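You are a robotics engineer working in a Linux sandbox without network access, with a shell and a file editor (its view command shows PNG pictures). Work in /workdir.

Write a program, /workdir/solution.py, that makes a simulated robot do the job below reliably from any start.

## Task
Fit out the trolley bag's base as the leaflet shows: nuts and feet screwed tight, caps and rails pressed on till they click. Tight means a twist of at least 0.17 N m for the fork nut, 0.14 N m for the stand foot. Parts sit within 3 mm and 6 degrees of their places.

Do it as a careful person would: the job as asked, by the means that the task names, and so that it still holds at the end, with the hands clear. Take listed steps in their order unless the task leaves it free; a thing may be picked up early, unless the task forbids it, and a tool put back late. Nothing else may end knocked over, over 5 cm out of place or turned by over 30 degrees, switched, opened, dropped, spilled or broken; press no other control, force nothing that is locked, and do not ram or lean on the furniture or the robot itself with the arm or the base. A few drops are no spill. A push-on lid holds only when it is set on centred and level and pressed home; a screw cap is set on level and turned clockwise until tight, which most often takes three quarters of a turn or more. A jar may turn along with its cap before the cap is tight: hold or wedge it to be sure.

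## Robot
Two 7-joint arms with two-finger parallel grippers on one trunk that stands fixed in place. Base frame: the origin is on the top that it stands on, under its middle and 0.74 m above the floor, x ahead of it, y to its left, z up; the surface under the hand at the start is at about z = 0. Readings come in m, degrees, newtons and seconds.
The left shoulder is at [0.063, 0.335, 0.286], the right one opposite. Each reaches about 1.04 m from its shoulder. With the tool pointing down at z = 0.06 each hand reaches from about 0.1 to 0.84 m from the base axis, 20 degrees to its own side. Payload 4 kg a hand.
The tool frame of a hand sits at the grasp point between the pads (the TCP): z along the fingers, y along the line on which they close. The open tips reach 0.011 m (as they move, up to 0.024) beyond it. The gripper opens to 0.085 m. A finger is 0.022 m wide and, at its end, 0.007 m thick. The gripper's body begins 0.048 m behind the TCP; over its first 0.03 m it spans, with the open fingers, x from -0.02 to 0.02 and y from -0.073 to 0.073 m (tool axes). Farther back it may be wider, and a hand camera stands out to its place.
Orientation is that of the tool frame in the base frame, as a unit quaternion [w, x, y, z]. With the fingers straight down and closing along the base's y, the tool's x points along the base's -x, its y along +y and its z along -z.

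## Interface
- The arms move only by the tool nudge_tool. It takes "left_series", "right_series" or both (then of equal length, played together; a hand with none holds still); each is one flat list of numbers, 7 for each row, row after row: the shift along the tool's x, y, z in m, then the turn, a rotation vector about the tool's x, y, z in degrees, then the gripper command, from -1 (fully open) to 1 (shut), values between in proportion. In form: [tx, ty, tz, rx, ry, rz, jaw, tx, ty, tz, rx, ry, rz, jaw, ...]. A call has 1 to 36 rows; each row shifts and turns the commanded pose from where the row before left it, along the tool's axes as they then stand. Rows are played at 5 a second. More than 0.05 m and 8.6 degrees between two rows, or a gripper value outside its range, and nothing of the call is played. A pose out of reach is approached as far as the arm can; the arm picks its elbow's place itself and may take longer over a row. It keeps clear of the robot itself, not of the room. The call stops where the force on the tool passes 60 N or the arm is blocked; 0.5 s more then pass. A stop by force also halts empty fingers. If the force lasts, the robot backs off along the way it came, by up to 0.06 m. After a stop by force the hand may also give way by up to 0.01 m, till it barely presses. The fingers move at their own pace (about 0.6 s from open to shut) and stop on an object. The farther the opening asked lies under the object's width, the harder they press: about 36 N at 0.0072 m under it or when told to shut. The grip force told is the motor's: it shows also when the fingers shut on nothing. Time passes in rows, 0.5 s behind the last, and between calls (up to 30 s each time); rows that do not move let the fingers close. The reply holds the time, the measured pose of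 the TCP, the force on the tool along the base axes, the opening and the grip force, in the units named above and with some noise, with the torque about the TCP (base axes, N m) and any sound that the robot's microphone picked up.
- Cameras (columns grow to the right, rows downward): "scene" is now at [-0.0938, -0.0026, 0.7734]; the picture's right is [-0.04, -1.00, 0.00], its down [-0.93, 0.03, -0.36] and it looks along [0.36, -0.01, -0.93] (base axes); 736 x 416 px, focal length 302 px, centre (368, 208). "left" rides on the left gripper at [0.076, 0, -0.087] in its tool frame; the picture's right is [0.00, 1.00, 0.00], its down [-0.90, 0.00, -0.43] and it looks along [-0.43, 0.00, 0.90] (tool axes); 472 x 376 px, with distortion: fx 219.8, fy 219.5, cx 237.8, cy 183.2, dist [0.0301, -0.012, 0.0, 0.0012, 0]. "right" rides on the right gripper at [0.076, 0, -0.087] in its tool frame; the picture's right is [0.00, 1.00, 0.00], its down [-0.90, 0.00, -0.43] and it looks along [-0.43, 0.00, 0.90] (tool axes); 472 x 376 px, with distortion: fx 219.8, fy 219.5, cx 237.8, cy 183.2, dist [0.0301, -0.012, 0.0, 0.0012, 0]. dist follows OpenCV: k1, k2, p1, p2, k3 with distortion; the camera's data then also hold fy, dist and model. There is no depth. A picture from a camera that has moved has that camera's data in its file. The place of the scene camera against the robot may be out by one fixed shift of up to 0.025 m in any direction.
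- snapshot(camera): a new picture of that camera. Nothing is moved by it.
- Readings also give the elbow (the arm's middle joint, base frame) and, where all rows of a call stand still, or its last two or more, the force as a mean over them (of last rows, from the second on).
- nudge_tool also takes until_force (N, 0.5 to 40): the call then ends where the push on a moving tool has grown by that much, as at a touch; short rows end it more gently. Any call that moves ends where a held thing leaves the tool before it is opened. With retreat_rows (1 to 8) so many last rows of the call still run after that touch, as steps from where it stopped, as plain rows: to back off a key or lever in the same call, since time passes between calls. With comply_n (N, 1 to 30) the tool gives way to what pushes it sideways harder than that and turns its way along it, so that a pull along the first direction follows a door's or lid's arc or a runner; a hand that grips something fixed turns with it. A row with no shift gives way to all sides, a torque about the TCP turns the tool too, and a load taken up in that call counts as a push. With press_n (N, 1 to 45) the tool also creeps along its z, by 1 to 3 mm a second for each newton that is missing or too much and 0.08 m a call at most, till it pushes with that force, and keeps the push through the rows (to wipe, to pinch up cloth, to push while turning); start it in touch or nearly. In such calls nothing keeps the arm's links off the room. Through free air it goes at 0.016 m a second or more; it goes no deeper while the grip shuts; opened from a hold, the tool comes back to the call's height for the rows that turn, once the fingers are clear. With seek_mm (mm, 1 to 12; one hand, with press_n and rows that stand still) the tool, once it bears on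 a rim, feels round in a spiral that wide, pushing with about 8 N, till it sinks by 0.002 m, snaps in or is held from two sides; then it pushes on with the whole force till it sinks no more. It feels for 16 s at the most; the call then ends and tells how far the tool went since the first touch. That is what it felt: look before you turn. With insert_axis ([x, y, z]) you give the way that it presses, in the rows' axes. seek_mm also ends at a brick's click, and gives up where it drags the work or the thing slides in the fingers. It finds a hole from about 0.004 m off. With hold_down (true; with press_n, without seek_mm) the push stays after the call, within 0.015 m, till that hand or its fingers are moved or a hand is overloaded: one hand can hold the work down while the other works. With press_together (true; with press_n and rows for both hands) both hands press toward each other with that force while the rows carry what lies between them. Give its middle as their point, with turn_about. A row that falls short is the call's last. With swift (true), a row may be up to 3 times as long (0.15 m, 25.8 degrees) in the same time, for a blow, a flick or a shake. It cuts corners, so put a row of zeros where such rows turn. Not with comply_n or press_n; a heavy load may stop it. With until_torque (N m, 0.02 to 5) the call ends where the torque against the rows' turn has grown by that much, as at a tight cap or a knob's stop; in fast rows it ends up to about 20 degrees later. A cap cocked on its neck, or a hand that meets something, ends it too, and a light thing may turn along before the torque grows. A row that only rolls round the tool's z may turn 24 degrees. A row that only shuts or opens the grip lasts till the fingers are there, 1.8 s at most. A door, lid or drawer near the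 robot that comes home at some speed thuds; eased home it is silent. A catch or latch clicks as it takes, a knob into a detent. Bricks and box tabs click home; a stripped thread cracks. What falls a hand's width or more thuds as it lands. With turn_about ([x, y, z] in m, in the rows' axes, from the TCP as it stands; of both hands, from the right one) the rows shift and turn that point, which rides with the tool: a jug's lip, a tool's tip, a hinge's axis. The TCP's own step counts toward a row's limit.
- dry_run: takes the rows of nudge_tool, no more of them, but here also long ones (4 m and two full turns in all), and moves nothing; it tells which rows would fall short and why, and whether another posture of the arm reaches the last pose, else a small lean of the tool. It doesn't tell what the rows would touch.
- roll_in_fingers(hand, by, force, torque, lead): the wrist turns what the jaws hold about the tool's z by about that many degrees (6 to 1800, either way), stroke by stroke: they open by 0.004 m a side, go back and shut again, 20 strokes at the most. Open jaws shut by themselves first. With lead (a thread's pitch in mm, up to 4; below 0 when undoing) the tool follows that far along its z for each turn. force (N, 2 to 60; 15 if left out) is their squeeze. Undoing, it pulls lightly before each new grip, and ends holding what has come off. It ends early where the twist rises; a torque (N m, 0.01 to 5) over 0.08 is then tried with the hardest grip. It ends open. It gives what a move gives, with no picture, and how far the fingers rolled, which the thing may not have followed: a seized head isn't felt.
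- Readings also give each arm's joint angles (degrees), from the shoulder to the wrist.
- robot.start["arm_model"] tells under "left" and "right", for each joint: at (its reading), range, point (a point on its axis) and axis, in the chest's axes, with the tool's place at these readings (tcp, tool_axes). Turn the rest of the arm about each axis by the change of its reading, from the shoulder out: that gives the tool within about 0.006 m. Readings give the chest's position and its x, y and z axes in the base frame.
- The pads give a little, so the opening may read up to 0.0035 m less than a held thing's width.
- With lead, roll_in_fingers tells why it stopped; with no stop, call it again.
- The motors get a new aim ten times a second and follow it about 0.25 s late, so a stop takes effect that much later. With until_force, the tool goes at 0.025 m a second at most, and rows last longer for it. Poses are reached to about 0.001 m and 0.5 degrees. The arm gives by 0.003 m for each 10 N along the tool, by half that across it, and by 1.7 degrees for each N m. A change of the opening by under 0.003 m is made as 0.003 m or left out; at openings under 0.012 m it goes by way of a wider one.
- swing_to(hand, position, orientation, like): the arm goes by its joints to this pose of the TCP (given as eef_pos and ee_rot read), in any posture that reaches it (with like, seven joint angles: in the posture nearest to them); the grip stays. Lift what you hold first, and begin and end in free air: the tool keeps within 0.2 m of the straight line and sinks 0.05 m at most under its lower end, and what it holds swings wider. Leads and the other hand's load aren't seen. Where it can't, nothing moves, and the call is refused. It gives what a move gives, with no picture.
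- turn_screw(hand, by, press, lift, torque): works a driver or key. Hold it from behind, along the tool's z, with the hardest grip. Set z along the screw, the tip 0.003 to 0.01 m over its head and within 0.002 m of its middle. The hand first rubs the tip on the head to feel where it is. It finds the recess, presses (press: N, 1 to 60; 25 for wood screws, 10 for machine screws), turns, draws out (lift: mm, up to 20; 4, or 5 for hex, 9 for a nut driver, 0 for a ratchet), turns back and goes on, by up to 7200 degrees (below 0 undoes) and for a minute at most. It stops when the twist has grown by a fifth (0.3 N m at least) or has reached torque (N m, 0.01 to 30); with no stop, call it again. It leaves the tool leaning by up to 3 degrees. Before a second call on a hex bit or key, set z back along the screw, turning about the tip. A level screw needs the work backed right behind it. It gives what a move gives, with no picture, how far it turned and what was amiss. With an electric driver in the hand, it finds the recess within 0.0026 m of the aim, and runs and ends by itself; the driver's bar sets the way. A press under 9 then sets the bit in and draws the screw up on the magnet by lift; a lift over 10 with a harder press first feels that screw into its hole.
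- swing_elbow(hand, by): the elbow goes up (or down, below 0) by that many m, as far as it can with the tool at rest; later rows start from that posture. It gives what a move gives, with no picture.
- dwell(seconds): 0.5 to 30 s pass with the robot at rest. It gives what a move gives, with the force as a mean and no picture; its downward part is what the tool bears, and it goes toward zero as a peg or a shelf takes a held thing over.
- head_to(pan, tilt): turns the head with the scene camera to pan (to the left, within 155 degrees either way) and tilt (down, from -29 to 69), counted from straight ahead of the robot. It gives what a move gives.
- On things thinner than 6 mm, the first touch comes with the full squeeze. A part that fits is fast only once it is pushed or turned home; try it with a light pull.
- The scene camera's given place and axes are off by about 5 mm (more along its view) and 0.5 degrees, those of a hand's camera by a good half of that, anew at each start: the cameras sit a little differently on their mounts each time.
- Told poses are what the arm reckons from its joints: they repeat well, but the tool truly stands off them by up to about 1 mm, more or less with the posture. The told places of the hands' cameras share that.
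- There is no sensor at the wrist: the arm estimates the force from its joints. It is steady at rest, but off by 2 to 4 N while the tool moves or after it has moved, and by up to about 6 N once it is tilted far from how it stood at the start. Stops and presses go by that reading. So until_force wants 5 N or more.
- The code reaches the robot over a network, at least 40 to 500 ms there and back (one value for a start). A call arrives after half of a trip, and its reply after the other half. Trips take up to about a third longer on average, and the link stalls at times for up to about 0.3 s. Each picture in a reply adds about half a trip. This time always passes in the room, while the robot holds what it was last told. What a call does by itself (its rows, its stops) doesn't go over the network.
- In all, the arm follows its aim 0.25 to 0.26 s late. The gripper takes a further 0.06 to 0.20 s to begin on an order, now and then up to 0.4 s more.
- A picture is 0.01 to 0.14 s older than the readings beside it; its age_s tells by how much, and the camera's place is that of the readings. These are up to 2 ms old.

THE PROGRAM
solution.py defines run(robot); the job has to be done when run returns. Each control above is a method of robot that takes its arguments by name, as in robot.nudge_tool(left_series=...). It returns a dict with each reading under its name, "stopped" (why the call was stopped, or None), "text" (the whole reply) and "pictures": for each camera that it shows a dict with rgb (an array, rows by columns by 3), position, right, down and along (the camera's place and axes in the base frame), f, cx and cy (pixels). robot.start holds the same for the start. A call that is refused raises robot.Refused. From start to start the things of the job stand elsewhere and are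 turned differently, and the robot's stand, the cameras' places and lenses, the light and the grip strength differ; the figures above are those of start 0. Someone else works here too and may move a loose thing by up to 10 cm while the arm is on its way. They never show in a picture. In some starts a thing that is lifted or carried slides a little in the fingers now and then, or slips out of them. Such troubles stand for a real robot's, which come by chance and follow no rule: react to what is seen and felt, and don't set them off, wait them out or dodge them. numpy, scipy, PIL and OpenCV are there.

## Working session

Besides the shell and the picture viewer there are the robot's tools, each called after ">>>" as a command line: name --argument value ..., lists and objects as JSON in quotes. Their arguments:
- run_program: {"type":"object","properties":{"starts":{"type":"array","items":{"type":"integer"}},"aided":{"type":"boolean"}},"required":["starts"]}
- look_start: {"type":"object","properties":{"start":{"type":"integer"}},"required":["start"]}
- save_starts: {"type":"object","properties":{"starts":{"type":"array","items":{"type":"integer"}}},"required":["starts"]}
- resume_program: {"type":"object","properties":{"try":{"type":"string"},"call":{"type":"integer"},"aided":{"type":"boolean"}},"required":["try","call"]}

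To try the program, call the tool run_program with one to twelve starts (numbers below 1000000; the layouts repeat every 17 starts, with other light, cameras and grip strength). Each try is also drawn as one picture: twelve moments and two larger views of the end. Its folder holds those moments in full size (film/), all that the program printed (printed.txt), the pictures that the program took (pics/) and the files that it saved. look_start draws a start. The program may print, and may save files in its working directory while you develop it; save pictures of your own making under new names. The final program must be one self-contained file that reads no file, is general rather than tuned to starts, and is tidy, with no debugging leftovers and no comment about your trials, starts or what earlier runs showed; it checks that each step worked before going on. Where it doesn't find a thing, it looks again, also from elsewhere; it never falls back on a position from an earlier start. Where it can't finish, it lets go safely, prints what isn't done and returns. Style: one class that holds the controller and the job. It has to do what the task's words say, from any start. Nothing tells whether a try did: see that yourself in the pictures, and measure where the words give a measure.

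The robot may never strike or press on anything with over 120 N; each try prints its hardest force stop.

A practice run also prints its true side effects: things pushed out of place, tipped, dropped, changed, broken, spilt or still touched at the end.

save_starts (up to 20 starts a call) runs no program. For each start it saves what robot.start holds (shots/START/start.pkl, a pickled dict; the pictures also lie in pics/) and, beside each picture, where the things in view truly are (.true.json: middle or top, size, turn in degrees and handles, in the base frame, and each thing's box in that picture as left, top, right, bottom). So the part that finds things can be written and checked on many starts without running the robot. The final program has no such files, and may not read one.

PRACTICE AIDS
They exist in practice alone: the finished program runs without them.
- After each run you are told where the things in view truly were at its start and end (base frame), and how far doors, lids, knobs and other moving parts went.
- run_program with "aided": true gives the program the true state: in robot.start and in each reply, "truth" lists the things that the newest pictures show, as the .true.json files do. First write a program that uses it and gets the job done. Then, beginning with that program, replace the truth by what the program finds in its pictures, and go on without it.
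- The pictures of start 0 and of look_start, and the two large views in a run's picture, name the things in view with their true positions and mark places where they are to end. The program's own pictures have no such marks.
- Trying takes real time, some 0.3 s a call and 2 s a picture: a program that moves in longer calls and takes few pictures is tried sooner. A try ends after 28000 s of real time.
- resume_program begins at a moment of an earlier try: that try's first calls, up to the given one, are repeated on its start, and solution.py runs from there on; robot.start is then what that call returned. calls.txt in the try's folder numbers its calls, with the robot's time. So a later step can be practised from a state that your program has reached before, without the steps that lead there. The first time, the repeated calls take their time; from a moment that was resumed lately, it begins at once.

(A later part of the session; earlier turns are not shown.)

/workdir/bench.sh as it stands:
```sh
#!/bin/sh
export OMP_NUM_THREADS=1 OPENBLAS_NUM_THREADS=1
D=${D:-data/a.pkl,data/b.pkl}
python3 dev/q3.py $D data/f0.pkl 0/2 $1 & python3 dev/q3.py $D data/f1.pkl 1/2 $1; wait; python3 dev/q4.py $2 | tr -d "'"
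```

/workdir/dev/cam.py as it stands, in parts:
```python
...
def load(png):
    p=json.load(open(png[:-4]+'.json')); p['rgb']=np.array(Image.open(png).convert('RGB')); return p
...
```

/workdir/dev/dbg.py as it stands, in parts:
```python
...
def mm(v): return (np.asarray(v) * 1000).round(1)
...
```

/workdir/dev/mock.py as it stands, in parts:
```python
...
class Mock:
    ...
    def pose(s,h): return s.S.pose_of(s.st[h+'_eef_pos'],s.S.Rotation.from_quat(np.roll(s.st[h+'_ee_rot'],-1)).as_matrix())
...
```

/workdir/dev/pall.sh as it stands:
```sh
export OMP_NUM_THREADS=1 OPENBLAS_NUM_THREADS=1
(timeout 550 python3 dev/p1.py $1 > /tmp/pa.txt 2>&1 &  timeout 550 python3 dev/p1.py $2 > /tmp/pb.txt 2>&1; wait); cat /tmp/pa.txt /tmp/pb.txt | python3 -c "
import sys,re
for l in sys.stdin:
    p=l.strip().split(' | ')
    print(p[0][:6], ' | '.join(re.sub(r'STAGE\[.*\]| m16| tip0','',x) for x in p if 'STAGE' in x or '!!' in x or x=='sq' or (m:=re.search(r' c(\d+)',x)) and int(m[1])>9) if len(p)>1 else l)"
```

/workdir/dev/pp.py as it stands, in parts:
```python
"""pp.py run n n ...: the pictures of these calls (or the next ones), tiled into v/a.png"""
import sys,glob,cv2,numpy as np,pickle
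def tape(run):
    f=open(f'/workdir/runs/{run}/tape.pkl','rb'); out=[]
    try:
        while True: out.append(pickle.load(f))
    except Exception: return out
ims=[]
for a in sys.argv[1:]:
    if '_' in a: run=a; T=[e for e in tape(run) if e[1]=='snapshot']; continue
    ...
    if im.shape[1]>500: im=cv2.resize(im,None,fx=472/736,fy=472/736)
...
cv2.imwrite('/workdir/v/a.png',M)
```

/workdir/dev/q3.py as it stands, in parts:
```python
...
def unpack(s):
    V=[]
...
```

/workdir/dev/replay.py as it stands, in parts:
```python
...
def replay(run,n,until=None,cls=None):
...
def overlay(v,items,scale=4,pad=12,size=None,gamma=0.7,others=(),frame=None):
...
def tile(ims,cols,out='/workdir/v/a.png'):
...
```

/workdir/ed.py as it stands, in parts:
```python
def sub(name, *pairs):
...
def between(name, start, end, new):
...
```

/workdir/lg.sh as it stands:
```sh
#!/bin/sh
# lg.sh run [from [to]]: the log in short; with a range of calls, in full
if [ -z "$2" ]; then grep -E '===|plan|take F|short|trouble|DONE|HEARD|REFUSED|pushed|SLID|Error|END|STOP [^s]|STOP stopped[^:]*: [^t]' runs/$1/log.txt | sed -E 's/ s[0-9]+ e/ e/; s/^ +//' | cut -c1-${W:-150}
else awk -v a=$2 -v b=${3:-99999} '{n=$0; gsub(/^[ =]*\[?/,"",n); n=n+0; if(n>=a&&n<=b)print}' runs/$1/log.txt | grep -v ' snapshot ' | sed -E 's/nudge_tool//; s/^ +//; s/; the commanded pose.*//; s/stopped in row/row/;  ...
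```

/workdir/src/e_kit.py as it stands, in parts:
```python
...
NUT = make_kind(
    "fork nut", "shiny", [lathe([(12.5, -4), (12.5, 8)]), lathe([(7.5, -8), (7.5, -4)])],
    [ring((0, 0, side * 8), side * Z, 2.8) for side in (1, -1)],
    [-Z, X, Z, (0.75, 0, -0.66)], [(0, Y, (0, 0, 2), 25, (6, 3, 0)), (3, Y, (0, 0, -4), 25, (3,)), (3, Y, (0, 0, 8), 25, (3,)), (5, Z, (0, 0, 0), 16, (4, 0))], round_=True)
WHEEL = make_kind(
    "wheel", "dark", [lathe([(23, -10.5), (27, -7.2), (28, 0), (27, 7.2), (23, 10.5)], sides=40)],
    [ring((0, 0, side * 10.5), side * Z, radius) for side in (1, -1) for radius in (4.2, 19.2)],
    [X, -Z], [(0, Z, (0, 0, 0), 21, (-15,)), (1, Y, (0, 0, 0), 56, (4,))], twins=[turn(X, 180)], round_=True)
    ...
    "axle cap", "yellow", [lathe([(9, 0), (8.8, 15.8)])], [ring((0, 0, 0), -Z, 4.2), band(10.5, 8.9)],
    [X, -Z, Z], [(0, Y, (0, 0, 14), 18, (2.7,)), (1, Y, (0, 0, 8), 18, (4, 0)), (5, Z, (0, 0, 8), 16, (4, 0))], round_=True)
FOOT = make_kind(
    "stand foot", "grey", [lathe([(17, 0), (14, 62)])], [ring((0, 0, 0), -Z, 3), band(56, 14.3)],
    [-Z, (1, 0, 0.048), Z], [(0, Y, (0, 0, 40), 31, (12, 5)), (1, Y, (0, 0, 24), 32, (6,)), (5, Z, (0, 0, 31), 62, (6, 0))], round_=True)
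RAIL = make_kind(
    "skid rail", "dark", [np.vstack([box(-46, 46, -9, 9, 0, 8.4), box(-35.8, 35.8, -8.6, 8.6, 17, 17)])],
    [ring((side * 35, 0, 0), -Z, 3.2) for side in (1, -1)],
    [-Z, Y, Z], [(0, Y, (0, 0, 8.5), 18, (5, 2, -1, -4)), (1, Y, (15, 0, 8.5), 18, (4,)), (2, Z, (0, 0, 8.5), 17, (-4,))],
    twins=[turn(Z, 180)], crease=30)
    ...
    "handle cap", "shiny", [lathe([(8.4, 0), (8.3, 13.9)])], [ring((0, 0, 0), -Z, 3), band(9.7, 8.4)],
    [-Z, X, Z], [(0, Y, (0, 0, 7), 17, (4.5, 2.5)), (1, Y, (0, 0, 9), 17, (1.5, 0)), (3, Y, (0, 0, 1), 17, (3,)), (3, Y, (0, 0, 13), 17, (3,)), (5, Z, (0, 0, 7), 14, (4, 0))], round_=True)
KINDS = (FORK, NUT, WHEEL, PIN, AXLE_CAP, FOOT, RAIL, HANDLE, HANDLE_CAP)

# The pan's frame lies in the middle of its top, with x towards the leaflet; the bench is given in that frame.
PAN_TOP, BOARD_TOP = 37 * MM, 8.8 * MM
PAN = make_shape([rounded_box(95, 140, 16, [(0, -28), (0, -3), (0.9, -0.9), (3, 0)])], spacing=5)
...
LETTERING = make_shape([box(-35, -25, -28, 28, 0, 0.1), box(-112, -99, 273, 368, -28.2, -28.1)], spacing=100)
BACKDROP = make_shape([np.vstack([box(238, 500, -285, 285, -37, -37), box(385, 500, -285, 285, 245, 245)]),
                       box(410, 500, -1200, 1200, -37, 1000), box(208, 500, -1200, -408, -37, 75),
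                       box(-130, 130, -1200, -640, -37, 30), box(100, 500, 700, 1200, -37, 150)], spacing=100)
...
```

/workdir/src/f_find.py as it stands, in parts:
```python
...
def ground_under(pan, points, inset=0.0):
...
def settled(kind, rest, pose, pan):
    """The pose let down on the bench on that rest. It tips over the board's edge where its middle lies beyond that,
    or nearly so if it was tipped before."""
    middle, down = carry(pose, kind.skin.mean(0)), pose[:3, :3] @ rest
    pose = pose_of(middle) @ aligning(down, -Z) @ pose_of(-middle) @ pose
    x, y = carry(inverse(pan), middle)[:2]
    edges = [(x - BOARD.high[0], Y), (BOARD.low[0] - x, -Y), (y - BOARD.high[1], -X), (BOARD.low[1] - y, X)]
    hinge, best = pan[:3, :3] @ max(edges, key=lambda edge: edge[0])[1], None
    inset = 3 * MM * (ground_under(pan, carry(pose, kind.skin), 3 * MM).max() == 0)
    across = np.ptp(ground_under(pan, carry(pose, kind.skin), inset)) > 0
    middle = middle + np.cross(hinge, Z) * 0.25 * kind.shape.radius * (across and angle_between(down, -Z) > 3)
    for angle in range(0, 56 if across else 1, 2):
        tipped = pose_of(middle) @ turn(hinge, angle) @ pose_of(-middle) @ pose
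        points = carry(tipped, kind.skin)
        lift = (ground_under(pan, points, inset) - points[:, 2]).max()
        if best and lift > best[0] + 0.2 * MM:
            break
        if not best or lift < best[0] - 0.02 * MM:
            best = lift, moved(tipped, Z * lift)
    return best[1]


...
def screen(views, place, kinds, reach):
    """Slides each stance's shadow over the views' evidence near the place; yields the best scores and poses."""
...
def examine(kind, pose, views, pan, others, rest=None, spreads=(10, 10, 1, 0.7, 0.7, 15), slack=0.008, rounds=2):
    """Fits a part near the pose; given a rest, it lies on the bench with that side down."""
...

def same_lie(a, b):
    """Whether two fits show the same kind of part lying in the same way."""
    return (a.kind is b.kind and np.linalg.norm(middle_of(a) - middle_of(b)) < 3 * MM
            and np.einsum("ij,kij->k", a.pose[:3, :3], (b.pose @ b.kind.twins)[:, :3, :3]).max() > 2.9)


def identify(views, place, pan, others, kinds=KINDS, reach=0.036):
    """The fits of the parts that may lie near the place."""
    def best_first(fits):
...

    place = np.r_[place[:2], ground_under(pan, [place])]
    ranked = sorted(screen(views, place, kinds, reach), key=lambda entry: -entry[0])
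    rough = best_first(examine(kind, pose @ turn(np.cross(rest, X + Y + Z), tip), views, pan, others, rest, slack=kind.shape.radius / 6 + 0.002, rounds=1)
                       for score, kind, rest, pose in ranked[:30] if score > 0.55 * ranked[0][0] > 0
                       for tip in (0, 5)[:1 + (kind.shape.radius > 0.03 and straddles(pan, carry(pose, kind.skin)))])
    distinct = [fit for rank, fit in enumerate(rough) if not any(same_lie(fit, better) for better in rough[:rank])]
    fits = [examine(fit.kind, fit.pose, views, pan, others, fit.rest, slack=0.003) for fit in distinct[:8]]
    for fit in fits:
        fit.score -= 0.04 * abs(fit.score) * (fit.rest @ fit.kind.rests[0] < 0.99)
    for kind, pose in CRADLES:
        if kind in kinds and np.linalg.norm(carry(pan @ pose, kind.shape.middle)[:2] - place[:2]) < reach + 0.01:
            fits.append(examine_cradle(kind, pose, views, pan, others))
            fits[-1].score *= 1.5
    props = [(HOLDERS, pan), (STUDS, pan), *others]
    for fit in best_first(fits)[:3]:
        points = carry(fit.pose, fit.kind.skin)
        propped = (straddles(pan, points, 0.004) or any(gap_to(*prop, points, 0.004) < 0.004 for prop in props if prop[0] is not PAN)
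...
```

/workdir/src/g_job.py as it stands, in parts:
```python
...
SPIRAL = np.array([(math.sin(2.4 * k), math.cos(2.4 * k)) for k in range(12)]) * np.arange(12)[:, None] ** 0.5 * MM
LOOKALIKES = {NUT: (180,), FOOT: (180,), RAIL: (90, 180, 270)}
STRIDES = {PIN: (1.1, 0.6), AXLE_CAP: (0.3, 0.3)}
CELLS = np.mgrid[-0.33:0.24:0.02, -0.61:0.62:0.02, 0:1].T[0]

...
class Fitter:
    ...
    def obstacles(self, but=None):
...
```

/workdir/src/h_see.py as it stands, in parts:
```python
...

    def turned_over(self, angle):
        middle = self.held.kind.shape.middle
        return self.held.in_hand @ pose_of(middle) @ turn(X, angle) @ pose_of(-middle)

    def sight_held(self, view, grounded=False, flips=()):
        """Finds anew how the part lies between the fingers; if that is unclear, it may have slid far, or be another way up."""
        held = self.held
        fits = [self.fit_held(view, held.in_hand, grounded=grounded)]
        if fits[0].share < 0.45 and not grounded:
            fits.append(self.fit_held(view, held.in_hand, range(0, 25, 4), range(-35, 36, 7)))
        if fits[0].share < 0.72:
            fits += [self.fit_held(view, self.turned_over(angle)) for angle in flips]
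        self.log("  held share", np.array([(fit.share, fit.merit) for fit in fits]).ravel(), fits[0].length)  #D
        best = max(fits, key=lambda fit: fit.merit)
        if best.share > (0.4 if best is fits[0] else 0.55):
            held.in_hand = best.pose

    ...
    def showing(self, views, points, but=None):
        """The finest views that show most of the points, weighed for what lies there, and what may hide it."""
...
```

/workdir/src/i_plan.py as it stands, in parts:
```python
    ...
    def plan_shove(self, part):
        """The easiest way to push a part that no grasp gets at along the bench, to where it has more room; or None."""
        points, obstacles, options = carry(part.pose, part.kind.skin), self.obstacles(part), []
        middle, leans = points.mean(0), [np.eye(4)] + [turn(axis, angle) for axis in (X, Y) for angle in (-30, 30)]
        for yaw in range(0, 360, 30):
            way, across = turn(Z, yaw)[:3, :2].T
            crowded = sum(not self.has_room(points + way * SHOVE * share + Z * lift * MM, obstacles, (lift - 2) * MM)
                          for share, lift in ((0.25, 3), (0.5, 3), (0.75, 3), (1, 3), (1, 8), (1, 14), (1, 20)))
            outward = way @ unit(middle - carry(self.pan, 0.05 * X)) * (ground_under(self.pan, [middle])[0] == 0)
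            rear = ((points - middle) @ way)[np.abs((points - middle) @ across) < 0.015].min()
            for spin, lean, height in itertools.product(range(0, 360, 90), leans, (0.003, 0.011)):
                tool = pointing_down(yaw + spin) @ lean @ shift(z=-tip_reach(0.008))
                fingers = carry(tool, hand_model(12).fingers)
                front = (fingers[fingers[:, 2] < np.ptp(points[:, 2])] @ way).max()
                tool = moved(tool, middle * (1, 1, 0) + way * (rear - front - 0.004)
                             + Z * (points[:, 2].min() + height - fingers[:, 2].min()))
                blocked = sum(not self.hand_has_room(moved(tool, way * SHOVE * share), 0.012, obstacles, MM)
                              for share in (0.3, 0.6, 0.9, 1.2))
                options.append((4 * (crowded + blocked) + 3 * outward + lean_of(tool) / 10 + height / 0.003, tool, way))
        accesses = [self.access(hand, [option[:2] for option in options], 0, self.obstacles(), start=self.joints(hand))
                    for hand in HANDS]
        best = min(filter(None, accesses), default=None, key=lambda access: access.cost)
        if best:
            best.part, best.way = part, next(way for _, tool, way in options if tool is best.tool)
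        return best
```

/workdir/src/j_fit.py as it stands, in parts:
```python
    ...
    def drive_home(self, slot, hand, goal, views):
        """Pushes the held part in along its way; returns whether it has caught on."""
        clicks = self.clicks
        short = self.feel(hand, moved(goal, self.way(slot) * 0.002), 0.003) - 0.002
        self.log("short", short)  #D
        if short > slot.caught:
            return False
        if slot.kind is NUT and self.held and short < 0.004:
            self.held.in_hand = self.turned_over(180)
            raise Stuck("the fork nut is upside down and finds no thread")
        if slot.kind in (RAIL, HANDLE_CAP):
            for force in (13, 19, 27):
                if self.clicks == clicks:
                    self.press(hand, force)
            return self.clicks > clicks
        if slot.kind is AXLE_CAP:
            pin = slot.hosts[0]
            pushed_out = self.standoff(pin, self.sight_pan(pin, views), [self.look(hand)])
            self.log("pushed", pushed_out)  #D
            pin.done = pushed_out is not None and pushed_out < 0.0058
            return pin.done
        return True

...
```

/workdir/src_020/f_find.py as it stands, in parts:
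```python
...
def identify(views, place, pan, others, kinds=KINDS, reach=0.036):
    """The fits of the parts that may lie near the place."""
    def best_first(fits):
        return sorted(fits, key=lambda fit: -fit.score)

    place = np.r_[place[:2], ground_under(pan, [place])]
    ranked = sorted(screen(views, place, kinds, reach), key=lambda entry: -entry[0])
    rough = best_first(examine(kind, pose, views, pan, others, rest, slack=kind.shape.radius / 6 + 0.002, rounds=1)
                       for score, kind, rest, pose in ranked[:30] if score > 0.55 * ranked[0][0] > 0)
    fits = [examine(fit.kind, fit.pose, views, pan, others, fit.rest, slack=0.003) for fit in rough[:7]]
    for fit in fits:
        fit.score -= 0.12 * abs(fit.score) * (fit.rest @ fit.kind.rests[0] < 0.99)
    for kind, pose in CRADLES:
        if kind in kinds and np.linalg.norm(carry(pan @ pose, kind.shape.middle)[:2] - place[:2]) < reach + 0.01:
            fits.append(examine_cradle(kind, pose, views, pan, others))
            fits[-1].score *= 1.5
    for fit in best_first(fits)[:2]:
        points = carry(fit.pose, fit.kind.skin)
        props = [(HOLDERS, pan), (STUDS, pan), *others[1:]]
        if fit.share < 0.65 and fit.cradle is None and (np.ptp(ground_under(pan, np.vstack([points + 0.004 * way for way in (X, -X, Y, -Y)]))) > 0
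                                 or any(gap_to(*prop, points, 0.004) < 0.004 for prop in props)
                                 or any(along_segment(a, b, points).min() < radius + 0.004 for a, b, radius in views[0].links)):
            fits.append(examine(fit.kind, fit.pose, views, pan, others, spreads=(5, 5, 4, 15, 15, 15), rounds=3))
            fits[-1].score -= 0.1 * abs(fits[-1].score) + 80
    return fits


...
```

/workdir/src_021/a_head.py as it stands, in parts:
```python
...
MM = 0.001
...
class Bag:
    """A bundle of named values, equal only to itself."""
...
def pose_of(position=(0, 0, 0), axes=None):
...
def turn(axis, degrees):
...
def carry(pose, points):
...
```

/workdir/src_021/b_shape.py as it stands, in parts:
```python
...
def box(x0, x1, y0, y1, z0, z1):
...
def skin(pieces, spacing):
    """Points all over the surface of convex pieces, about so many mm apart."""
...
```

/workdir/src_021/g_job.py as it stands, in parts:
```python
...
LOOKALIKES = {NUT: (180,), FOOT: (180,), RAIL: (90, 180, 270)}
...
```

View /workdir/v/a.png

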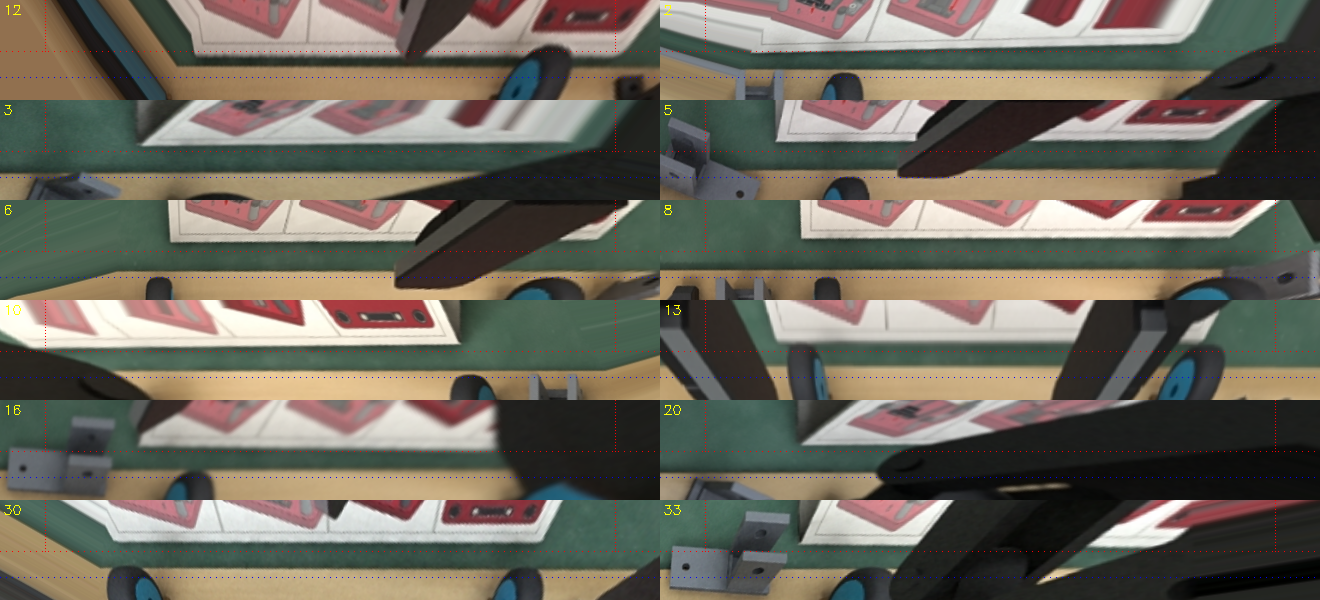

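```bash
cd /workdir; python3 - <<'E'
from ed import *
sub('e','box(238, 500, -285, 285, -37, -37), box(385,','box(231, 500, -285, 285, -37, -37), box(383,',
'(5, Z, (0, 0, 0), 16, (4, 0))','(5, Z, (0, 0, 0), 16, (4, 0, -3))','(5, Z, (0, 0, 8), 16, (4, 0))','(5, Z, (0, 0, 8), 16, (4, 0, -3))','(5, Z, (0, 0, 7), 14, (4, 0))','(5, Z, (0, 0, 7), 14, (4, 0, -3))')
sub('i','points, obstacles, options = carry(part.pose, part.kind.skin), self.obstacles(part), []','points, obstacles, options = carry(part.pose, part.kind.skin), self.obstacles(part) + [(BACKDROP, self.pan)], []')
E
cat > /tmp/t.py <<'E'
__name__='x'; exec(open('/workdir/dev/q3.py').read())
S=[s for d in ('data/c.pkl','data/d.pkl') for s in pickle.load(open(d,'rb'))]; ims=[]
for j in (70,76,356,358):
    s=S[j]; f,V=unpack(s); c=np.array(s['truth']['centre']); place=c.copy()
    shown,others=f.showing(V,place+0.01*np.array([0*X,X,-X,Y,-Y]))
    p=np.r_[place[:2],ground_under(f.pan,[place])]
    ranked=sorted(screen(shown,p,KINDS,.016),key=lambda e:-e[0])
    print(j,s['run'],s['n'],s['truth']['centre'],s['truth']['tilt'],s['truth']['yaw'],len(shown),[(k.name[-5:],int(sc),round(P[2,2],1)) for sc,k,r,P in ranked[:8]],[(i,int(e[0])) for i,e in enumerate(ranked) if e[1] is WHEEL][:4])
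    fits=sorted(identify(shown,place,f.pan,others,KINDS,.016),key=lambda t:-t.score)
    print('   ',[(t.kind.name[-5:],int(t.score),round(t.share,2),round(t.pose[2,2],1)) for t in fits[:5]])
    for v in (shown[0],shown[-1]):
        fr=[(WHEEL.shape,pose_of(c)),(WHEEL.shape,pose_of(c)@turn(X,90))]
        ims.append(overlay(v,[(fits[0].kind.shape,fits[0].pose)],size=230,frame=fr))
    e=shown[0].evidence['dark']; vv=Bag(**{**vars(shown[0]),'image':np.dstack([(e+1)*127]*3)}); ims.append(overlay(vv,[],size=230,frame=fr))
tile(ims,6)
E
OMP_NUM_THREADS=1 python3 /tmp/t.py | sed 's/np.float64//g'
```

```text
70 021_start3 513 [0.48, 0.147, 0.037] 90 -30.0 1 [(' foot', 293, (-1.0)), (' foot', 291, (-1.0)), ('wheel', 282, (0.0)), (' foot', 281, (-0.0)), (' foot', 276, (1.0)), (' foot', 276, (1.0)), (' foot', 250, (-0.0)), (' fork', 202, (-1.0))] [(2, 282), (19, 143), (20, 143)]
    [(' foot', 859, (0.54), (-1.0)), (' foot', 853, (0.57), (1.0)), (' foot', 759, (0.63), (1.0)), (' foot', 728, (0.42), (-0.0)), (' foot', 716, (0.41), (0.1))]
76 021_start3 562 [0.48, 0.147, 0.037] 90 -30.0 2 [('wheel', 858, (0.0)), ('andle', 688, (1.0)), (' rail', 652, (-1.0)), (' rail', 640, (1.0)), (' rail', 639, (0.0)), (' rail', 636, (0.0)), (' foot', 535, (-0.0)), (' foot', 534, (-0.0))] [(0, 858), (15, 280), (16, 280)]
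    [('andle', 1819, (0.36), (1.0)), (' rail', 1658, (0.33), (-0.9)), (' foot', 1431, (0.38), (-0.0)), (' rail', 1408, (0.32), (1.0)), (' rail', 1362, (0.29), (-1.0))]
356 021_start33 502 [0.326, -0.291, 0.037] 90 150.0 1 [('wheel', 331, (0.0)), (' foot', 204, (-1.0)), (' foot', 204, (-1.0)), (' foot', 193, (-0.0)), (' foot', 191, (1.0)), (' foot', 191, (1.0)), (' foot', 188, (-0.0)), (' rail', 174, (1.0))] [(0, 331), (38, 63), (39, 63)]
    [(' foot', 422, (0.35), (-0.3)), (' foot', 409, (0.35), (-1.0)), (' foot', 405, (0.35), (-0.0)), (' foot', 369, (0.29), (-0.0)), (' foot', 369, (0.32), (1.0))]
358 021_start33 572 [0.326, -0.291, 0.037] 90 150.0 1 [('wheel', 438, (0.0)), (' foot', 337, (-0.0)), (' foot', 329, (-0.0)), (' foot', 287, (1.0)), (' foot', 287, (1.0)), (' foot', 286, (-1.0)), (' foot', 286, (-1.0)), ('wheel', 218, (1.0))] [(0, 438), (7, 218), (8, 218)]
    [(' foot', 1089, (0.46), (0.1)), (' foot', 1057, (0.39), (-0.0)), (' foot', 1038, (0.43), (-0.3)), (' foot', 972, (0.35), (-0.0)), (' foot', 804, (0.32), (1.0))]
```

View /workdir/v/a.png

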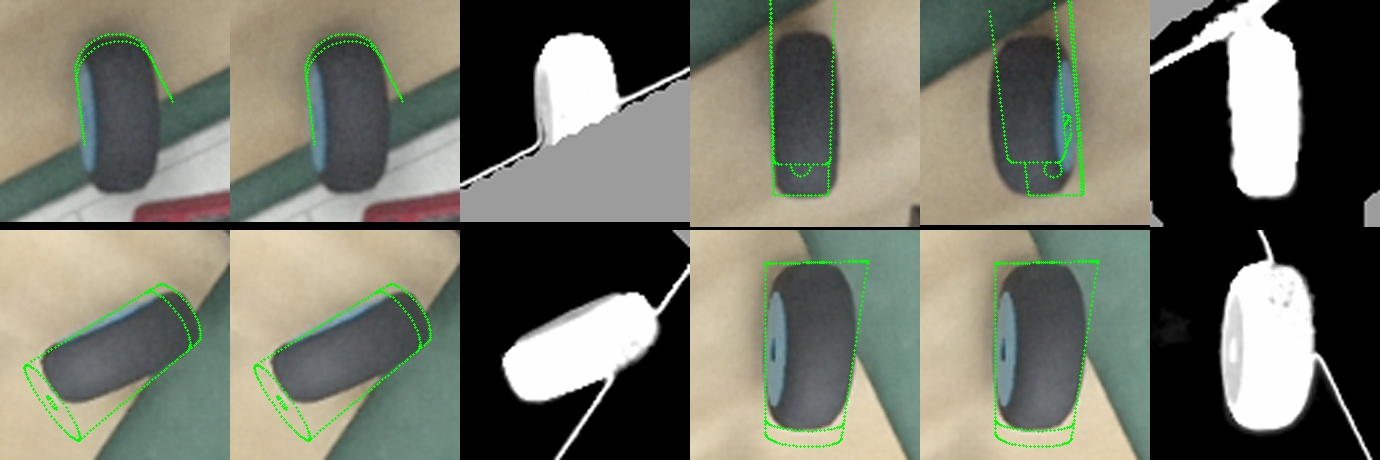

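```bash
cd /workdir; python3 - <<'E'
from ed import *
sub('f','''    inset = 3 * MM * (ground_under(pan, carry(pose, kind.skin), 3 * MM).max() == 0)
    across = np.ptp(ground_under(pan, carry(pose, kind.skin), inset)) > 0
''','''    points = carry(pose, kind.skin)
    inset = 3 * MM * (ground_under(pan, points, 3 * MM).max() == 0)
    across = np.ptp(ground_under(pan, points[points[:, 2] < points[:, 2].min() + 1.5 * MM], inset)) > 0
''','''    for fit in fits:
        fit.score -= 0.04''','''    for fit in best_first(fits)[:2]:
        if fit.kind in LOOKALIKES:
            pose = turned_over(fit.kind, fit.pose, 180)
            rest = max(fit.kind.rests, key=lambda rest: -pose[2, :3] @ rest)
            fits.append(examine(fit.kind, pose, views, pan, others, rest, slack=0.003))
    for fit in fits:
        fit.score -= 0.04''','''def same_lie(a, b):''','''def turned_over(kind, pose, angle):
    """The pose with the part turned about its x, keeping about the same room."""
    middle = kind.skin.mean(0)
    return pose @ pose_of(middle) @ turn(X, angle) @ pose_of(-middle)


def same_lie(a, b):''')
sub('g','LOOKALIKES = {NUT: (180,), FOOT: (180,), RAIL: (90, 180, 270)}\n','')
sub('e','\n# The pan\'s frame lies','LOOKALIKES = {NUT: (180,), FOOT: (180,), RAIL: (90, 180, 270)}\n\n# The pan\'s frame lies')
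between('h','    def turned_over(self','    def sight_held','')
sub('h','self.turned_over(angle)','turned_over(held.kind, held.in_hand, angle)')
sub('j','self.turned_over(180)','turned_over(NUT, self.held.in_hand, 180)')
E
python3 - <<'E'
exec(open('/workdir/dev/replay.py').read())
for k in (NUT,FOOT,RAIL): print(k.name,mm(k.skin.mean(0)),mm(k.shape.middle))
E
time D=data/c.pkl,data/d.pkl ./bench.sh a,e,o s | cut -c1-190 | sed 's/021_start//; s/np.float64//g'
```

```text
fork nut [ 0.1 -0.2  1. ] [0. 0. 0.]
stand foot [ 0.  -0.1 30.4] [ 0.  0. 31.]
skid rail [-0.  -0.2  7.6] [0.  0.  8.5]
16 2 212 (fork nut, up) 0 1 [1.] GOT rk nut t48 c622/521 e0.69 L76 r0 6mm TRUE rk nut t0 c599/672 e0.65 L77 r0
30 2 481 (axle pin, side) 95 1 [0.9] GOT rk nut t0 c741/843 e0.83 L84 r0 17mm TRUE le pin t90 c721/1033 e0.61 L110 r0
32 2 484 (axle pin, side) 95 2 [0.8 0.9] GOT rk nut t0 c1620/1810 e0.81 L177 r0 17mm TRUE le pin t90 c1496/2034 e0.64 L227 r0
54 3 196 (fork nut, flip) 180 2 [0.8 1.1] GOT rk nut t0 c1213/1231 e0.82 L132 r0 1mm TRUE rk nut t180 c1183/1192 e0.60 L203 r0
68 3 420 (skid rail, side) 90 2 [0.9 1.1] GOT d rail t1 c4085/5425 e0.64 L330 r0 1mm TRUE d rail t91 c4036/5131 e0.68 L293 r0
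80 5 121 (fork nut, flip) 170 2 [0.8 1.1] GOT rk nut t0 c1203/1255 e0.83 L135 r0 4mm TRUE rk nut t180 c1178/1226 e0.68 L205 r0
102 6 143 (skid rail, flip) 180 2 [0.8 1.1] GOT d rail t0 c3636/4185 e0.76 L330 r0 4mm TRUE d rail t180 c3655/4217 e0.84 L277 r0
116 6 373 (wheel, flip) 180 2 [0.9 1.2] GOT wheel t0 c1631/3919 e0.97 L304 r0 1mm TRUE []
118 6 380 (wheel, flip) 180 2 [0.8 0.9] GOT wheel t0 c2718/4759 e0.95 L361 r0 1mm TRUE []
134 8 112 (fork nut, flip) 180 2 [0.8 0.9] GOT rk nut t90 c894/1126 e0.36 L225 r0 11mm TRUE []
180 10 520 (wheel, flip) 152 2 [0.8 0.9] GOT d foot t92 c2119/3360 e0.28 L222 r0 11mm TRUE []
250 16 91 (fork nut, side) 90 1 [0.9] GOT rk nut t100 c475/442 e0.80 L76 r0 15mm TRUE rk nut t90 c460/498 e0.47 L80 r0
296 20 331 (fork nut, flip) 180 2 [0.8 1.2] GOT rk nut t0 c1189/1181 e0.71 L125 r0 2mm TRUE rk nut t180 c1160/1145 e0.64 L196 r0
302 20 523 (handle cap, up) 0 2 [1.  1.2] GOT l fork t90 c2521/6883 e0.19 L662 r0 28mm TRUE []
304 20 526 (handle cap, up) 0 2 [0.9 1. ] GOT l fork t90 c3747/9668 e0.12 L737 r0 31mm TRUE []
322 30 478 (wheel, flip) 180 2 [0.8 1. ] GOT wheel t0 c2859/5065 e0.89 L328 r0 0mm TRUE []
117 6 376 (wheel, flip) 180 2 [0.8 0.9] GOT wheel t0 c2601/4696 e0.92 L343 r0 1mm TRUE []
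119 6 401 (wheel, flip) 180 2 [0.8 1. ] GOT wheel t0 c2835/4515 e0.97 L196 r0 1mm TRUE []
127 6 585 (handle cap, up) 0 2 [0.8 1.1] GOT le pin t95 c1177/1180 e0.20 L213 r0 11mm TRUE []
133 8 109 (fork nut, flip) 180 1 [0.9] GOT rk nut t49 c462/463 e0.32 L78 r0 18mm TRUE []
179 10 516 (wheel, flip) 152 2 [0.8 1. ] GOT d foot t93 c4287/5176 e0.26 L269 r0 9mm TRUE []
199 12 215 (fork nut, side) 90 2 [0.8 1. ] GOT rk nut t89 c47/370 e0.54 L209 r0 5mm TRUE rk nut t90 c21/282 e0.28 L140 r0
217 12 572 (axle cap, side) 79 1 [0.9] GOT le cap t90 c287/288 e0.71 L32 r0 5mm TRUE le cap t76 c279/304 e0.68 L50 r0
241 13 440 (grab handle, tilt) 65 2 [0.8 0.9] GOT d rail t177 c4701/5115 e0.50 L415 r0 18mm TRUE []
287 20 217 (handle cap, up) 0 2 [0.8 1.1] GOT rk nut t90 c953/962 e0.61 L135 r0 21mm TRUE []
291 20 273 (fork nut, flip) 180 2 [0.8 1.2] GOT rk nut t0 c1265/1258 e0.87 L131 r0 1mm TRUE rk nut t180 c1227/1224 e0.71 L203 r0
333 33 126 (fork nut, flip) 180 2 [0.8 1.1] GOT rk nut t0 c1242/1266 e0.68 L128 r0 2mm TRUE rk nut t180 c1235/1238 e0.57 L204 r0
341 33 246 (fork nut, side) 90 2 [0.8 1.1] GOT rk nut t90 c222/502 e0.52 L91 r0 6mm TRUE rk nut t90 c196/596 e0.51 L113 r0
345 33 281 (fork nut, flip) 180 2 [0.8 1. ] GOT rk nut t0 c893/876 e0.79 L139 r0 0mm TRUE rk nut t180 c866/853 e0.54 L217 r0
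349 33 426 (wheel, up) 0 2 [0.9 1.5] GOT l fork t139 c3303/7013 e0.19 L580 r0 21mm TRUE []
357 (15, 15, {(fork nut, up): 1, (axle pin, side): 2, (fork nut, flip): 6, (skid rail, side): 1, (skid rail, flip): 1, (fork nut, side): 3, (axle cap, side): 1})
margins [-0.1   0.04  0.09  0.16  0.28]
real	2m13.815s
user	4m18.071s
sys	0m1.043s
```

```bash
cd /workdir; f() { W=170 ./lg.sh $1 $2 $3 | grep -v 'pan \|standoff'; }; f 021_start8 186 202; echo; f 021_start16 371 420 | grep -v swing_to; python3 dev/pp.py 021_start8 190 193 198 021_start16 376 396 412
```

```text
186 t527   l[475.6  49.9  93.2] l0 y180 w41.6 F[0 0 0]
=== [186] t527 cpu158 handle cap L try 1
[186] plan left handle cap[  34 -209    7]z1.00 s625 e0.80 g1.1 cost7.3 lean0 w17 open33 rest None
187 t529   l[475.   49.7 147.4] l0 y180 w41.6 F[ 0 -1 -1]
188 t530   l[475.1  50.8 147.2] l0 y180 w50.4 F[ 1  0 -2]
189 t535 swing_to  l[  58.9 -165.9  145.9] l0 y60 w50.4 F[ 0 -1  0] dq66 off2
191 t537   l[  34.  -209.7  145.7] l0 y60 w50.4 F[1 0 0]
192 t539   l[  34.3 -209.    88.8] l0 y61 w50.4 F[ 0 -1 -1]
[193] again left handle cap[  33 -209    7]z1.00 s1337 e0.79 g1.1 cost7.8 lean0 w17 open33 rest None
194 t542   l[  32.9 -208.3   89.3] l0 y59 w33.6 F[2 0 0]
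195 t545  {'until_force': 6} l[  33.4 -208.1   34.2] l0 y59 w33.6 F[ 0 -1 -1]
196 t547   l[  33.4 -208.9   34.9] l0 y59 w16.8 F[ 0  0 -1]
197 t549   l[  34.  -208.8  160.2] l0 y59 w16.8 F[ 1  1 -1] H[201.5 719.9 123.3]t90
[197] take True
[198]   held share [0.79 0.75] 90.5337
[198]   held [-0.   0.   1.6] [ 0.    0.18 -0.  ] true-est [ 196.7  720.9 -123.2] yaw175.0 tilt90
[198] READY handle cap L tries 1 t22 believed tilt 0 true-est [ 196.7  720.9 -123.2] yaw175.0 tilt90
199 t567 swing_to  l[204.3 397.6 155.6] l46 y116 w16.8 F[ 2 -1 -1] dq281 off3 H[-138.4  122.9    6.8]t90
200 t569   l[204.2 397.2  72.7] l46 y116 w16.8 F[ 0 -2  1] H[-82.  104.2 -51. ]t90
201 t570   l[204.2 397.4  72.8] l46 y116 w42.4 F[ 0 -2  1]
[201] DROPPED [204.5 397.7  73.2]
=== [201] t570 cpu161 handle cap L try 1

371 t839   r[405.7 -11.7 108. ] l0 y-60 w54.2 F[1 1 0]
=== [371] t839 cpu184 handle cap L try 1
[371] plan left handle cap[  62 -255    7]z1.00 s1436 e0.69 g0.7 cost11.0 lean23 w17 open33 rest [-0. -0. -1.]
372 t855   l[269.9 580.1 329.7] l0 y30 w50.0 F[ 0 -2  0]
373 t856   r[405.5 -11.2 145.5] l0 y-60 w54.2 F[1 1 1]
377 t869   l[  69.1 -225.4  148.7] l23 y-13 w50.0 F[2 0 0]
378 t870   l[  68.8 -226.5   80.9] l23 y-13 w50.0 F[0 1 2]
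[379] again left handle cap[  62 -255    7]z1.00 s1436 e0.69 g0.7 cost10.0 lean23 w17 open33 rest [-0. -0. -1.]
380 t873   l[  68.5 -226.2   81.2] l23 y-13 w32.9 F[0 1 1]
381 t876  {'until_force': 6} l[  63.2 -246.8   30.2] l23 y-13 w32.9 F[ 0 -2  0]
382 t878   l[  63.2 -246.9   30.5] l23 y-13 w16.8 F[ 0 -2  0]
383 t879   l[  64.  -246.   155.4] l23 y-13 w16.8 F[ 1 -3 -3] H[508.7 -62.8 -77. ]t86
[383] take True
[385]   held share [0.67 0.59] 87.1983
[385]   SLID [ 0.4  0.  -0.3] [ 0.    3.96 -0.  ] true-est [-216.4  537.9 -123.9] yaw79.0 tilt86
386 t883   l[ 330.2 -282.9  155.5] l22 y-0 w16.8 F[ 2 -1  0] H[ 543.6 -217.9  -91.3]t86
387 t885   l[ 331.  -282.1   63.3] l23 y-0 w16.8 F[ 0 -1  0] H[ 507.8 -217.6 -176.3]t86
388 t887  {'until_force': 6} l[ 330.2 -282.2   39.4] l22 y-0 w16.8 F[0 1 3] H[ 499.1 -216.9 -197.5]t86 STOP row 6: touch
389 t888   l[ 330.2 -282.2   39.3] l22 y-0 w32.9 F[0 1 2]
390 t890   l[ 330.6 -261.1   90.1] l23 y-0 w32.9 F[ 0  0 -2]
=== [390] t890 cpu201 handle cap L try 2
[390] plan left handle cap[ 330 -291   16]z1.00 s0 e1.00 ginf cost2.3 lean0 w17 open33 rest None
391 t891   l[ 330.4 -260.8  150.3] l22 y-0 w32.9 F[ 2 -1  0]
392 t892   l[ 330.  -261.2  150.6] l22 y-0 w49.7 F[ 2  0 -1]
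395 t896   l[ 330.6 -290.7  146.5] l0 y-15 w49.7 F[-2 -2  0]
396 t898   l[ 330.7 -290.6   90.7] l0 y-15 w49.7 F[-1 -1  1]
[397]   - handle cap[ 331 -291   16]z1.00 s513 e0.72 ginf
[397]   + handle cap[ 331 -291   16]z1.00 s1177 e0.69 g0.8 true-est [-216.8  537.2   -7.7] yaw79.0 tilt86
[397] again left handle cap[ 331 -291   16]z1.00 s1177 e0.69 g0.8 cost3.5 lean0 w17 open33 rest None
398 t901   l[ 330.4 -291.1   90.2] l0 y-13 w32.9 F[0 0 1]
399 t904  {'until_force': 6} l[ 330.5 -291.3   35.6] l0 y-13 w32.9 F[ 1 -2  2]
400 t905   l[ 330.5 -291.2   35.3] l0 y-13 w16.8 F[ 1 -2  2]
401 t907   l[ 330.8 -290.5  151.4] l0 y-13 w16.8 F[-2 -1 -1] H[ 475.6 -329.7  123. ]t86
[401] take True
[402]   held share [0.56 0.51] 96.8708
[402]   SLID [ 0.   0.  -2.4] [ 0.   -0.16  0.  ] true-est [-216.9  536.4 -125.8] yaw79.0 tilt86
[402] READY handle cap L tries 2 t68 believed tilt 0 true-est [-216.9  536.4 -125.8] yaw79.0 tilt86
404 t913   l[332.  187.8 158.2] l10 y53 w42.3 F[ 0 -3  2] HEARD: THUD
[404] DROPPED [331.8 187.8 158.5]
=== [404] t913 cpu203 handle cap L try 1
[405]   - wheel[217  74  65]z0.00 s123 e0.67 g1.5
[405]   + axle cap[217  76  45]z-1.00 s136 e0.72 g2.3 true-est [ 0.3 -1.5  1.1] yaw119.0 tilt90
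406 t917   l[332.  187.8 158.1] l10 y53 w84.7 F[ 0 -3  2]
407 t918   l[331.7 187.3 194.3] l10 y53 w84.7 F[ 0 -2  0]
408 t920   l[331.7 188.  264.5] l10 y53 w84.7 F[ 1 -3  0]
412 t935   r[ 269.8 -580.4  330. ] l0 y150 w85.1 F[0 1 2]
[417]   - axle cap[217  76  45]z-1.00 s142 e0.72 g2.3
[417]   + axle cap[218  76  46]z0.00 s312 e0.85 g1.6 true-est [-0.9 -1.6  0.3] yaw119.0 tilt90
[417]   + handle cap[329 185  44]z1.00 s425 e0.75 g1.1 true-est [-215.2   60.8  -36. ] yaw79.0 tilt86
[417] plan right handle cap[329 185  44]z1.00 s425 e0.75 g1.1 cost0.9 lean0 w17 open33 rest None
418 t948   r[388.3 183.2 190. ] l0 y-30 w50.4 F[0 1 0]
```

View /workdir/v/a.png

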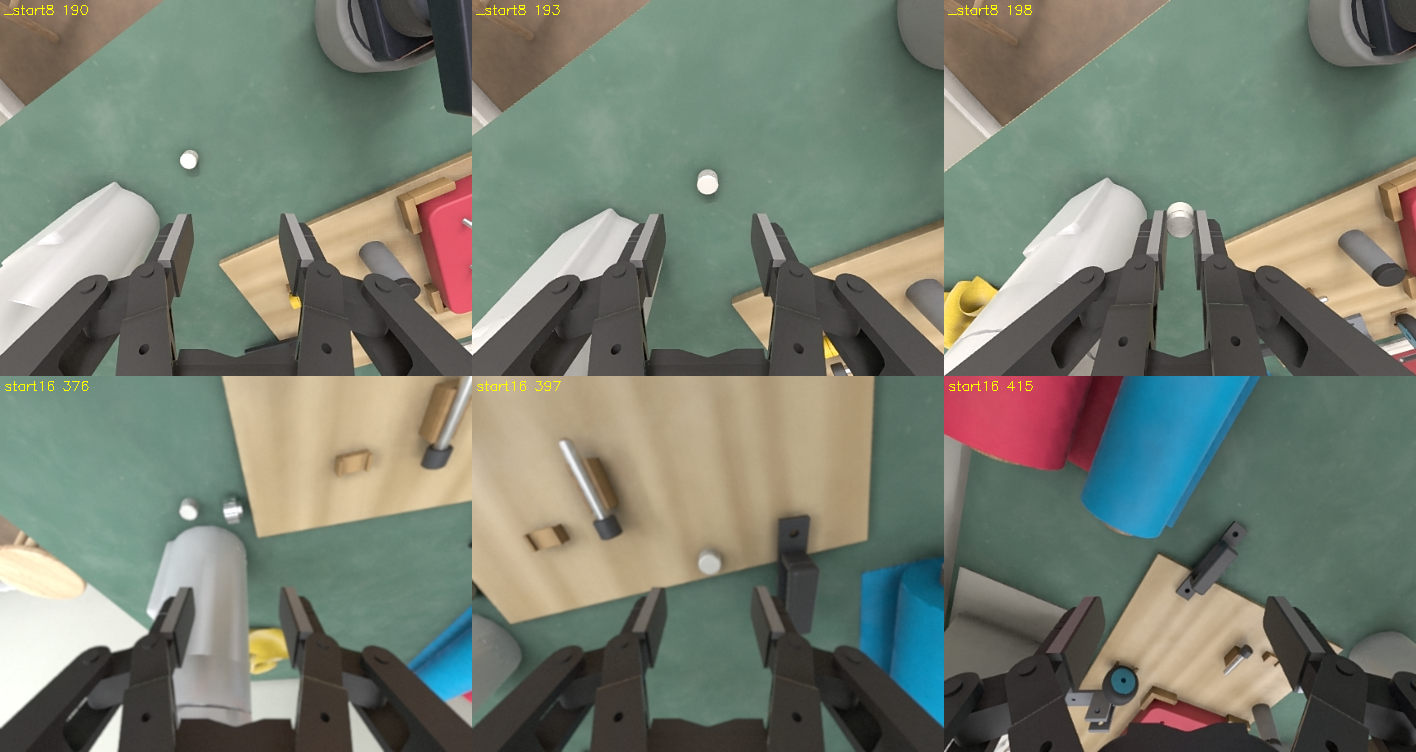

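```bash
cd /workdir; sed -n 1,40p dev/p1.py; sh dev/pall.sh "0 1 2 3 4 5 6 7 8" "9 10 11 12 13 14 15 16" | cut -c1-260
```

```text
exec(open('/workdir/dev/v1.py').read())
def put(f,h,T,q):
    f.state[h+'_joint angles']=list(q); o=other_hand(h); f.parked={o}; f.state[o+'_joint angles']=list(f.ranked_postures(o,f.park_pose(o))[0][1])
for s in map(int,sys.argv[1:]):
    f=offline(s); T=truth_of(s); t0=time.time()
    f.parts=[Bag(kind=NAME[n],pose=p,rest=r,share=1) for n,p,r in pickle.load(open(f'/workdir/v/survey{s}.pkl','rb'))]
    f.parts=[p for p in f.parts if p.kind is HANDLE_CAP or any(NAME[t['name']] is p.kind and np.linalg.norm(mid(p)-t['centre'])<.01 for t in T)]
    if s==12: f.parts.append(Bag(kind=NUT,pose=shift(.017,.41,.008),rest=-Z,share=1))
    put(f,'left',None,f.ranked_postures('left',f.park_pose('left'))[0][1]); out=[]
    for slot in f.slots:
        for k in range(3):
            t=time.time(); pl=f.plan(slot)
            if not pl: out.append(f'!!{slot.kind.name}{slot.side}:NONE {[mid(p).round(3) for p in f.parts if p.kind is slot.kind]}'); break
            h=pl.pick.hand; put(f,h,pl.pick.tool,pl.pick.joints); f.parts.remove(pl.part)
            d=f"{slot.kind.name.split()[-1]}{'LR'[slot.side<0]}:{h[0]} c{pl.cost:.0f} l{lean_of(pl.pick.tool):.0f} m{(pl.pick.opening-pl.grasp.width)*1000:.0f}"
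            if pl.rest is None:
                p=f.placing(slot,h,pl.grasp,f.joints(h)); put(f,h,p.tool,p.joints); out.append(d+f'/{(p.opening-pl.grasp.width)*1000:.0f} {time.time()-t:.1f}s'); break
            st=f.staging(slot.kind,h,pl.grasp,pl.rest,start=f.joints(h)); put(f,h,st.tool,st.joints); P=st.tool@inverse(pl.grasp.pose)
            rest=max(slot.kind.twins[:,:3,:3]@pl.rest,key=lambda r:-(P[:3,:3]@r)[2])
            out.append(d+f" STAGE{(carry(inverse(f.pan)@P,slot.kind.shape.middle)*1000).round()} l{lean_of(st.tool):.0f} tip{angle_between(P[:3,:3]@rest,-Z):.0f} {time.time()-t:.1f}s")
            f.parts.append(Bag(kind=slot.kind,pose=settled(slot.kind,rest,P,f.pan),rest=rest,share=1))
        slot.filled=slot.done=True
        if slot.kind is AXLE_CAP:
            axle = f.pan @ shift(0.062, slot.side * 0.106, 0.035)
            options = [(abs(pitch) / 8, axle @ pointing_down(yaw, pitch) @ shift(z=-0.01)) for yaw in (0, 180) for pitch in (0, 20, -20)]
            out.append('sq'+''.join(h[0] for h in HANDS if f.access(h,options,0.078,f.obstacles())))
    print(s,f'{time.time()-t0:.0f}s',' | '.join(out))
Traceb Traceback (most recent call last):

File "   File "/workdir/dev/p1.py", line 5, in <module>

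f=offl     f=offline(s); T=truth_of(s); t0=time.time()

File "   File "<string>", line 13, in offline

KeyErr KeyError: (0, 'left')

Traceb Traceback (most recent call last):

File "   File "/workdir/dev/p1.py", line 5, in <module>

f=offl     f=offline(s); T=truth_of(s); t0=time.time()

File "   File "<string>", line 13, in offline

KeyErr KeyError: (9, 'left')
```

```bash
cd /workdir; cat dev/v1.py | head -30; ls -la v/*.pkl data/*.pkl | head -30
```

```text
exec(open('/workdir/dev/vis.py').read())
import time
cv2.setNumThreads(1)
STARTS=[2,3,4,5,6,8,10,11,12,13,15,16]
NAME={k.name:k for k in KINDS}; NAME['trolley wheel']=WHEEL
cal=pickle.load(open('/workdir/v/cal.pkl','rb'))
class Off(Fitter):
    def log(s,*a): pass
    def call(s,control,**a):
        p=s.next; s.state.update(p['readings']); return {'pictures':{a['camera']:p}}
def offline(st):
    f=Off(Bag(start=pickle.load(open(f'/workdir/shots/{st}/start.pkl','rb')))); f.st=st
    f.pan=levelled((cal[st,'left'][0]+cal[st,'right'][0])/2)
    for h in HANDS: f.mounts[h]=cal[st,h][1]
    return f
def has(s,n): return os.path.exists(f'/workdir/runs/014_start{s}/snap_{n}.pkl')
def hand_of(p): return min(HANDS,key=lambda h:np.linalg.norm(np.array(p['readings'][h+'_eef_pos'])-p['position']))
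def getview(f,n):
    p=f.next=pickle.load(open(f'/workdir/runs/014_start{f.st}/snap_{n}.pkl','rb'))
    v=f.look('scene' if n=='scene' else hand_of(p)); v.rgb=p['rgb']
    if n=='scene':
        v.matter=redness(v); fx=(f.pan,stiffness([.01]*6)); c=stiffness([15,15,15,.5,.5,.5])
        refine(PAN,f.pan,[v],(16,8,4,2),fx,camera=c); v.matter=None
        refine(make_shape(PAN.pieces+BOARD.pieces,spacing=5),f.pan,[v],(4,2,2),fx,camera=c); read_colours(v,f.pan)
    return v
def mview(v):
    a=(255*(v.rgb/255)**.7); a[v.blind>0]=a[v.blind>0]*.5+(0,0,90); m=(v.matter*(v.blind==0))[...,None]*.6
    return (a*(1-m)+m*(255,0,255)).astype(np.uint8)
def parts_of(s):
    out=[]
-rw-r--r-- 1 agent agent  68094012 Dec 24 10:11 data/a.pkl
-rw-r--r-- 1 agent agent  83255137 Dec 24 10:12 data/b.pkl
-rw-r--r-- 1 agent agent  83798534 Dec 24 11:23 data/c.pkl
-rw-r--r-- 1 agent agent  74653058 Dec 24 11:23 data/d.pkl
-rw-r--r-- 1 agent agent    655247 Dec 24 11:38 data/f0.pkl
-rw-r--r-- 1 agent agent    663600 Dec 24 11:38 data/f1.pkl
-rw-r--r-- 1 agent agent      8005 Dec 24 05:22 v/cal.pkl
-rw-r--r-- 1 agent agent   3061625 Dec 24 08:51 v/g1.pkl
-rw-r--r-- 1 agent agent   1275969 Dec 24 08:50 v/g2.pkl
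-rw-r--r-- 1 agent agent      3433 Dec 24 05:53 v/survey10.pkl
-rw-r--r-- 1 agent agent      3598 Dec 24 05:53 v/survey11.pkl
-rw-r--r-- 1 agent agent      3545 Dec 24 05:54 v/survey12.pkl
-rw-r--r-- 1 agent agent      3598 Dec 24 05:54 v/survey13.pkl
-rw-r--r-- 1 agent agent      3598 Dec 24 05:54 v/survey15.pkl
-rw-r--r-- 1 agent agent      3598 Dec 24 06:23 v/survey16.pkl
-rw-r--r-- 1 agent agent      3598 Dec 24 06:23 v/survey2.pkl
-rw-r--r-- 1 agent agent      3545 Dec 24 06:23 v/survey3.pkl
-rw-r--r-- 1 agent agent      3816 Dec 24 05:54 v/survey4.pkl
-rw-r--r-- 1 agent agent      3545 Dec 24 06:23 v/survey5.pkl
-rw-r--r-- 1 agent agent      3598 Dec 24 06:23 v/survey6.pkl
-rw-r--r-- 1 agent agent      3710 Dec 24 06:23 v/survey8.pkl
-rw-r--r-- 1 agent agent 435133688 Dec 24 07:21 v/views016.pkl
```

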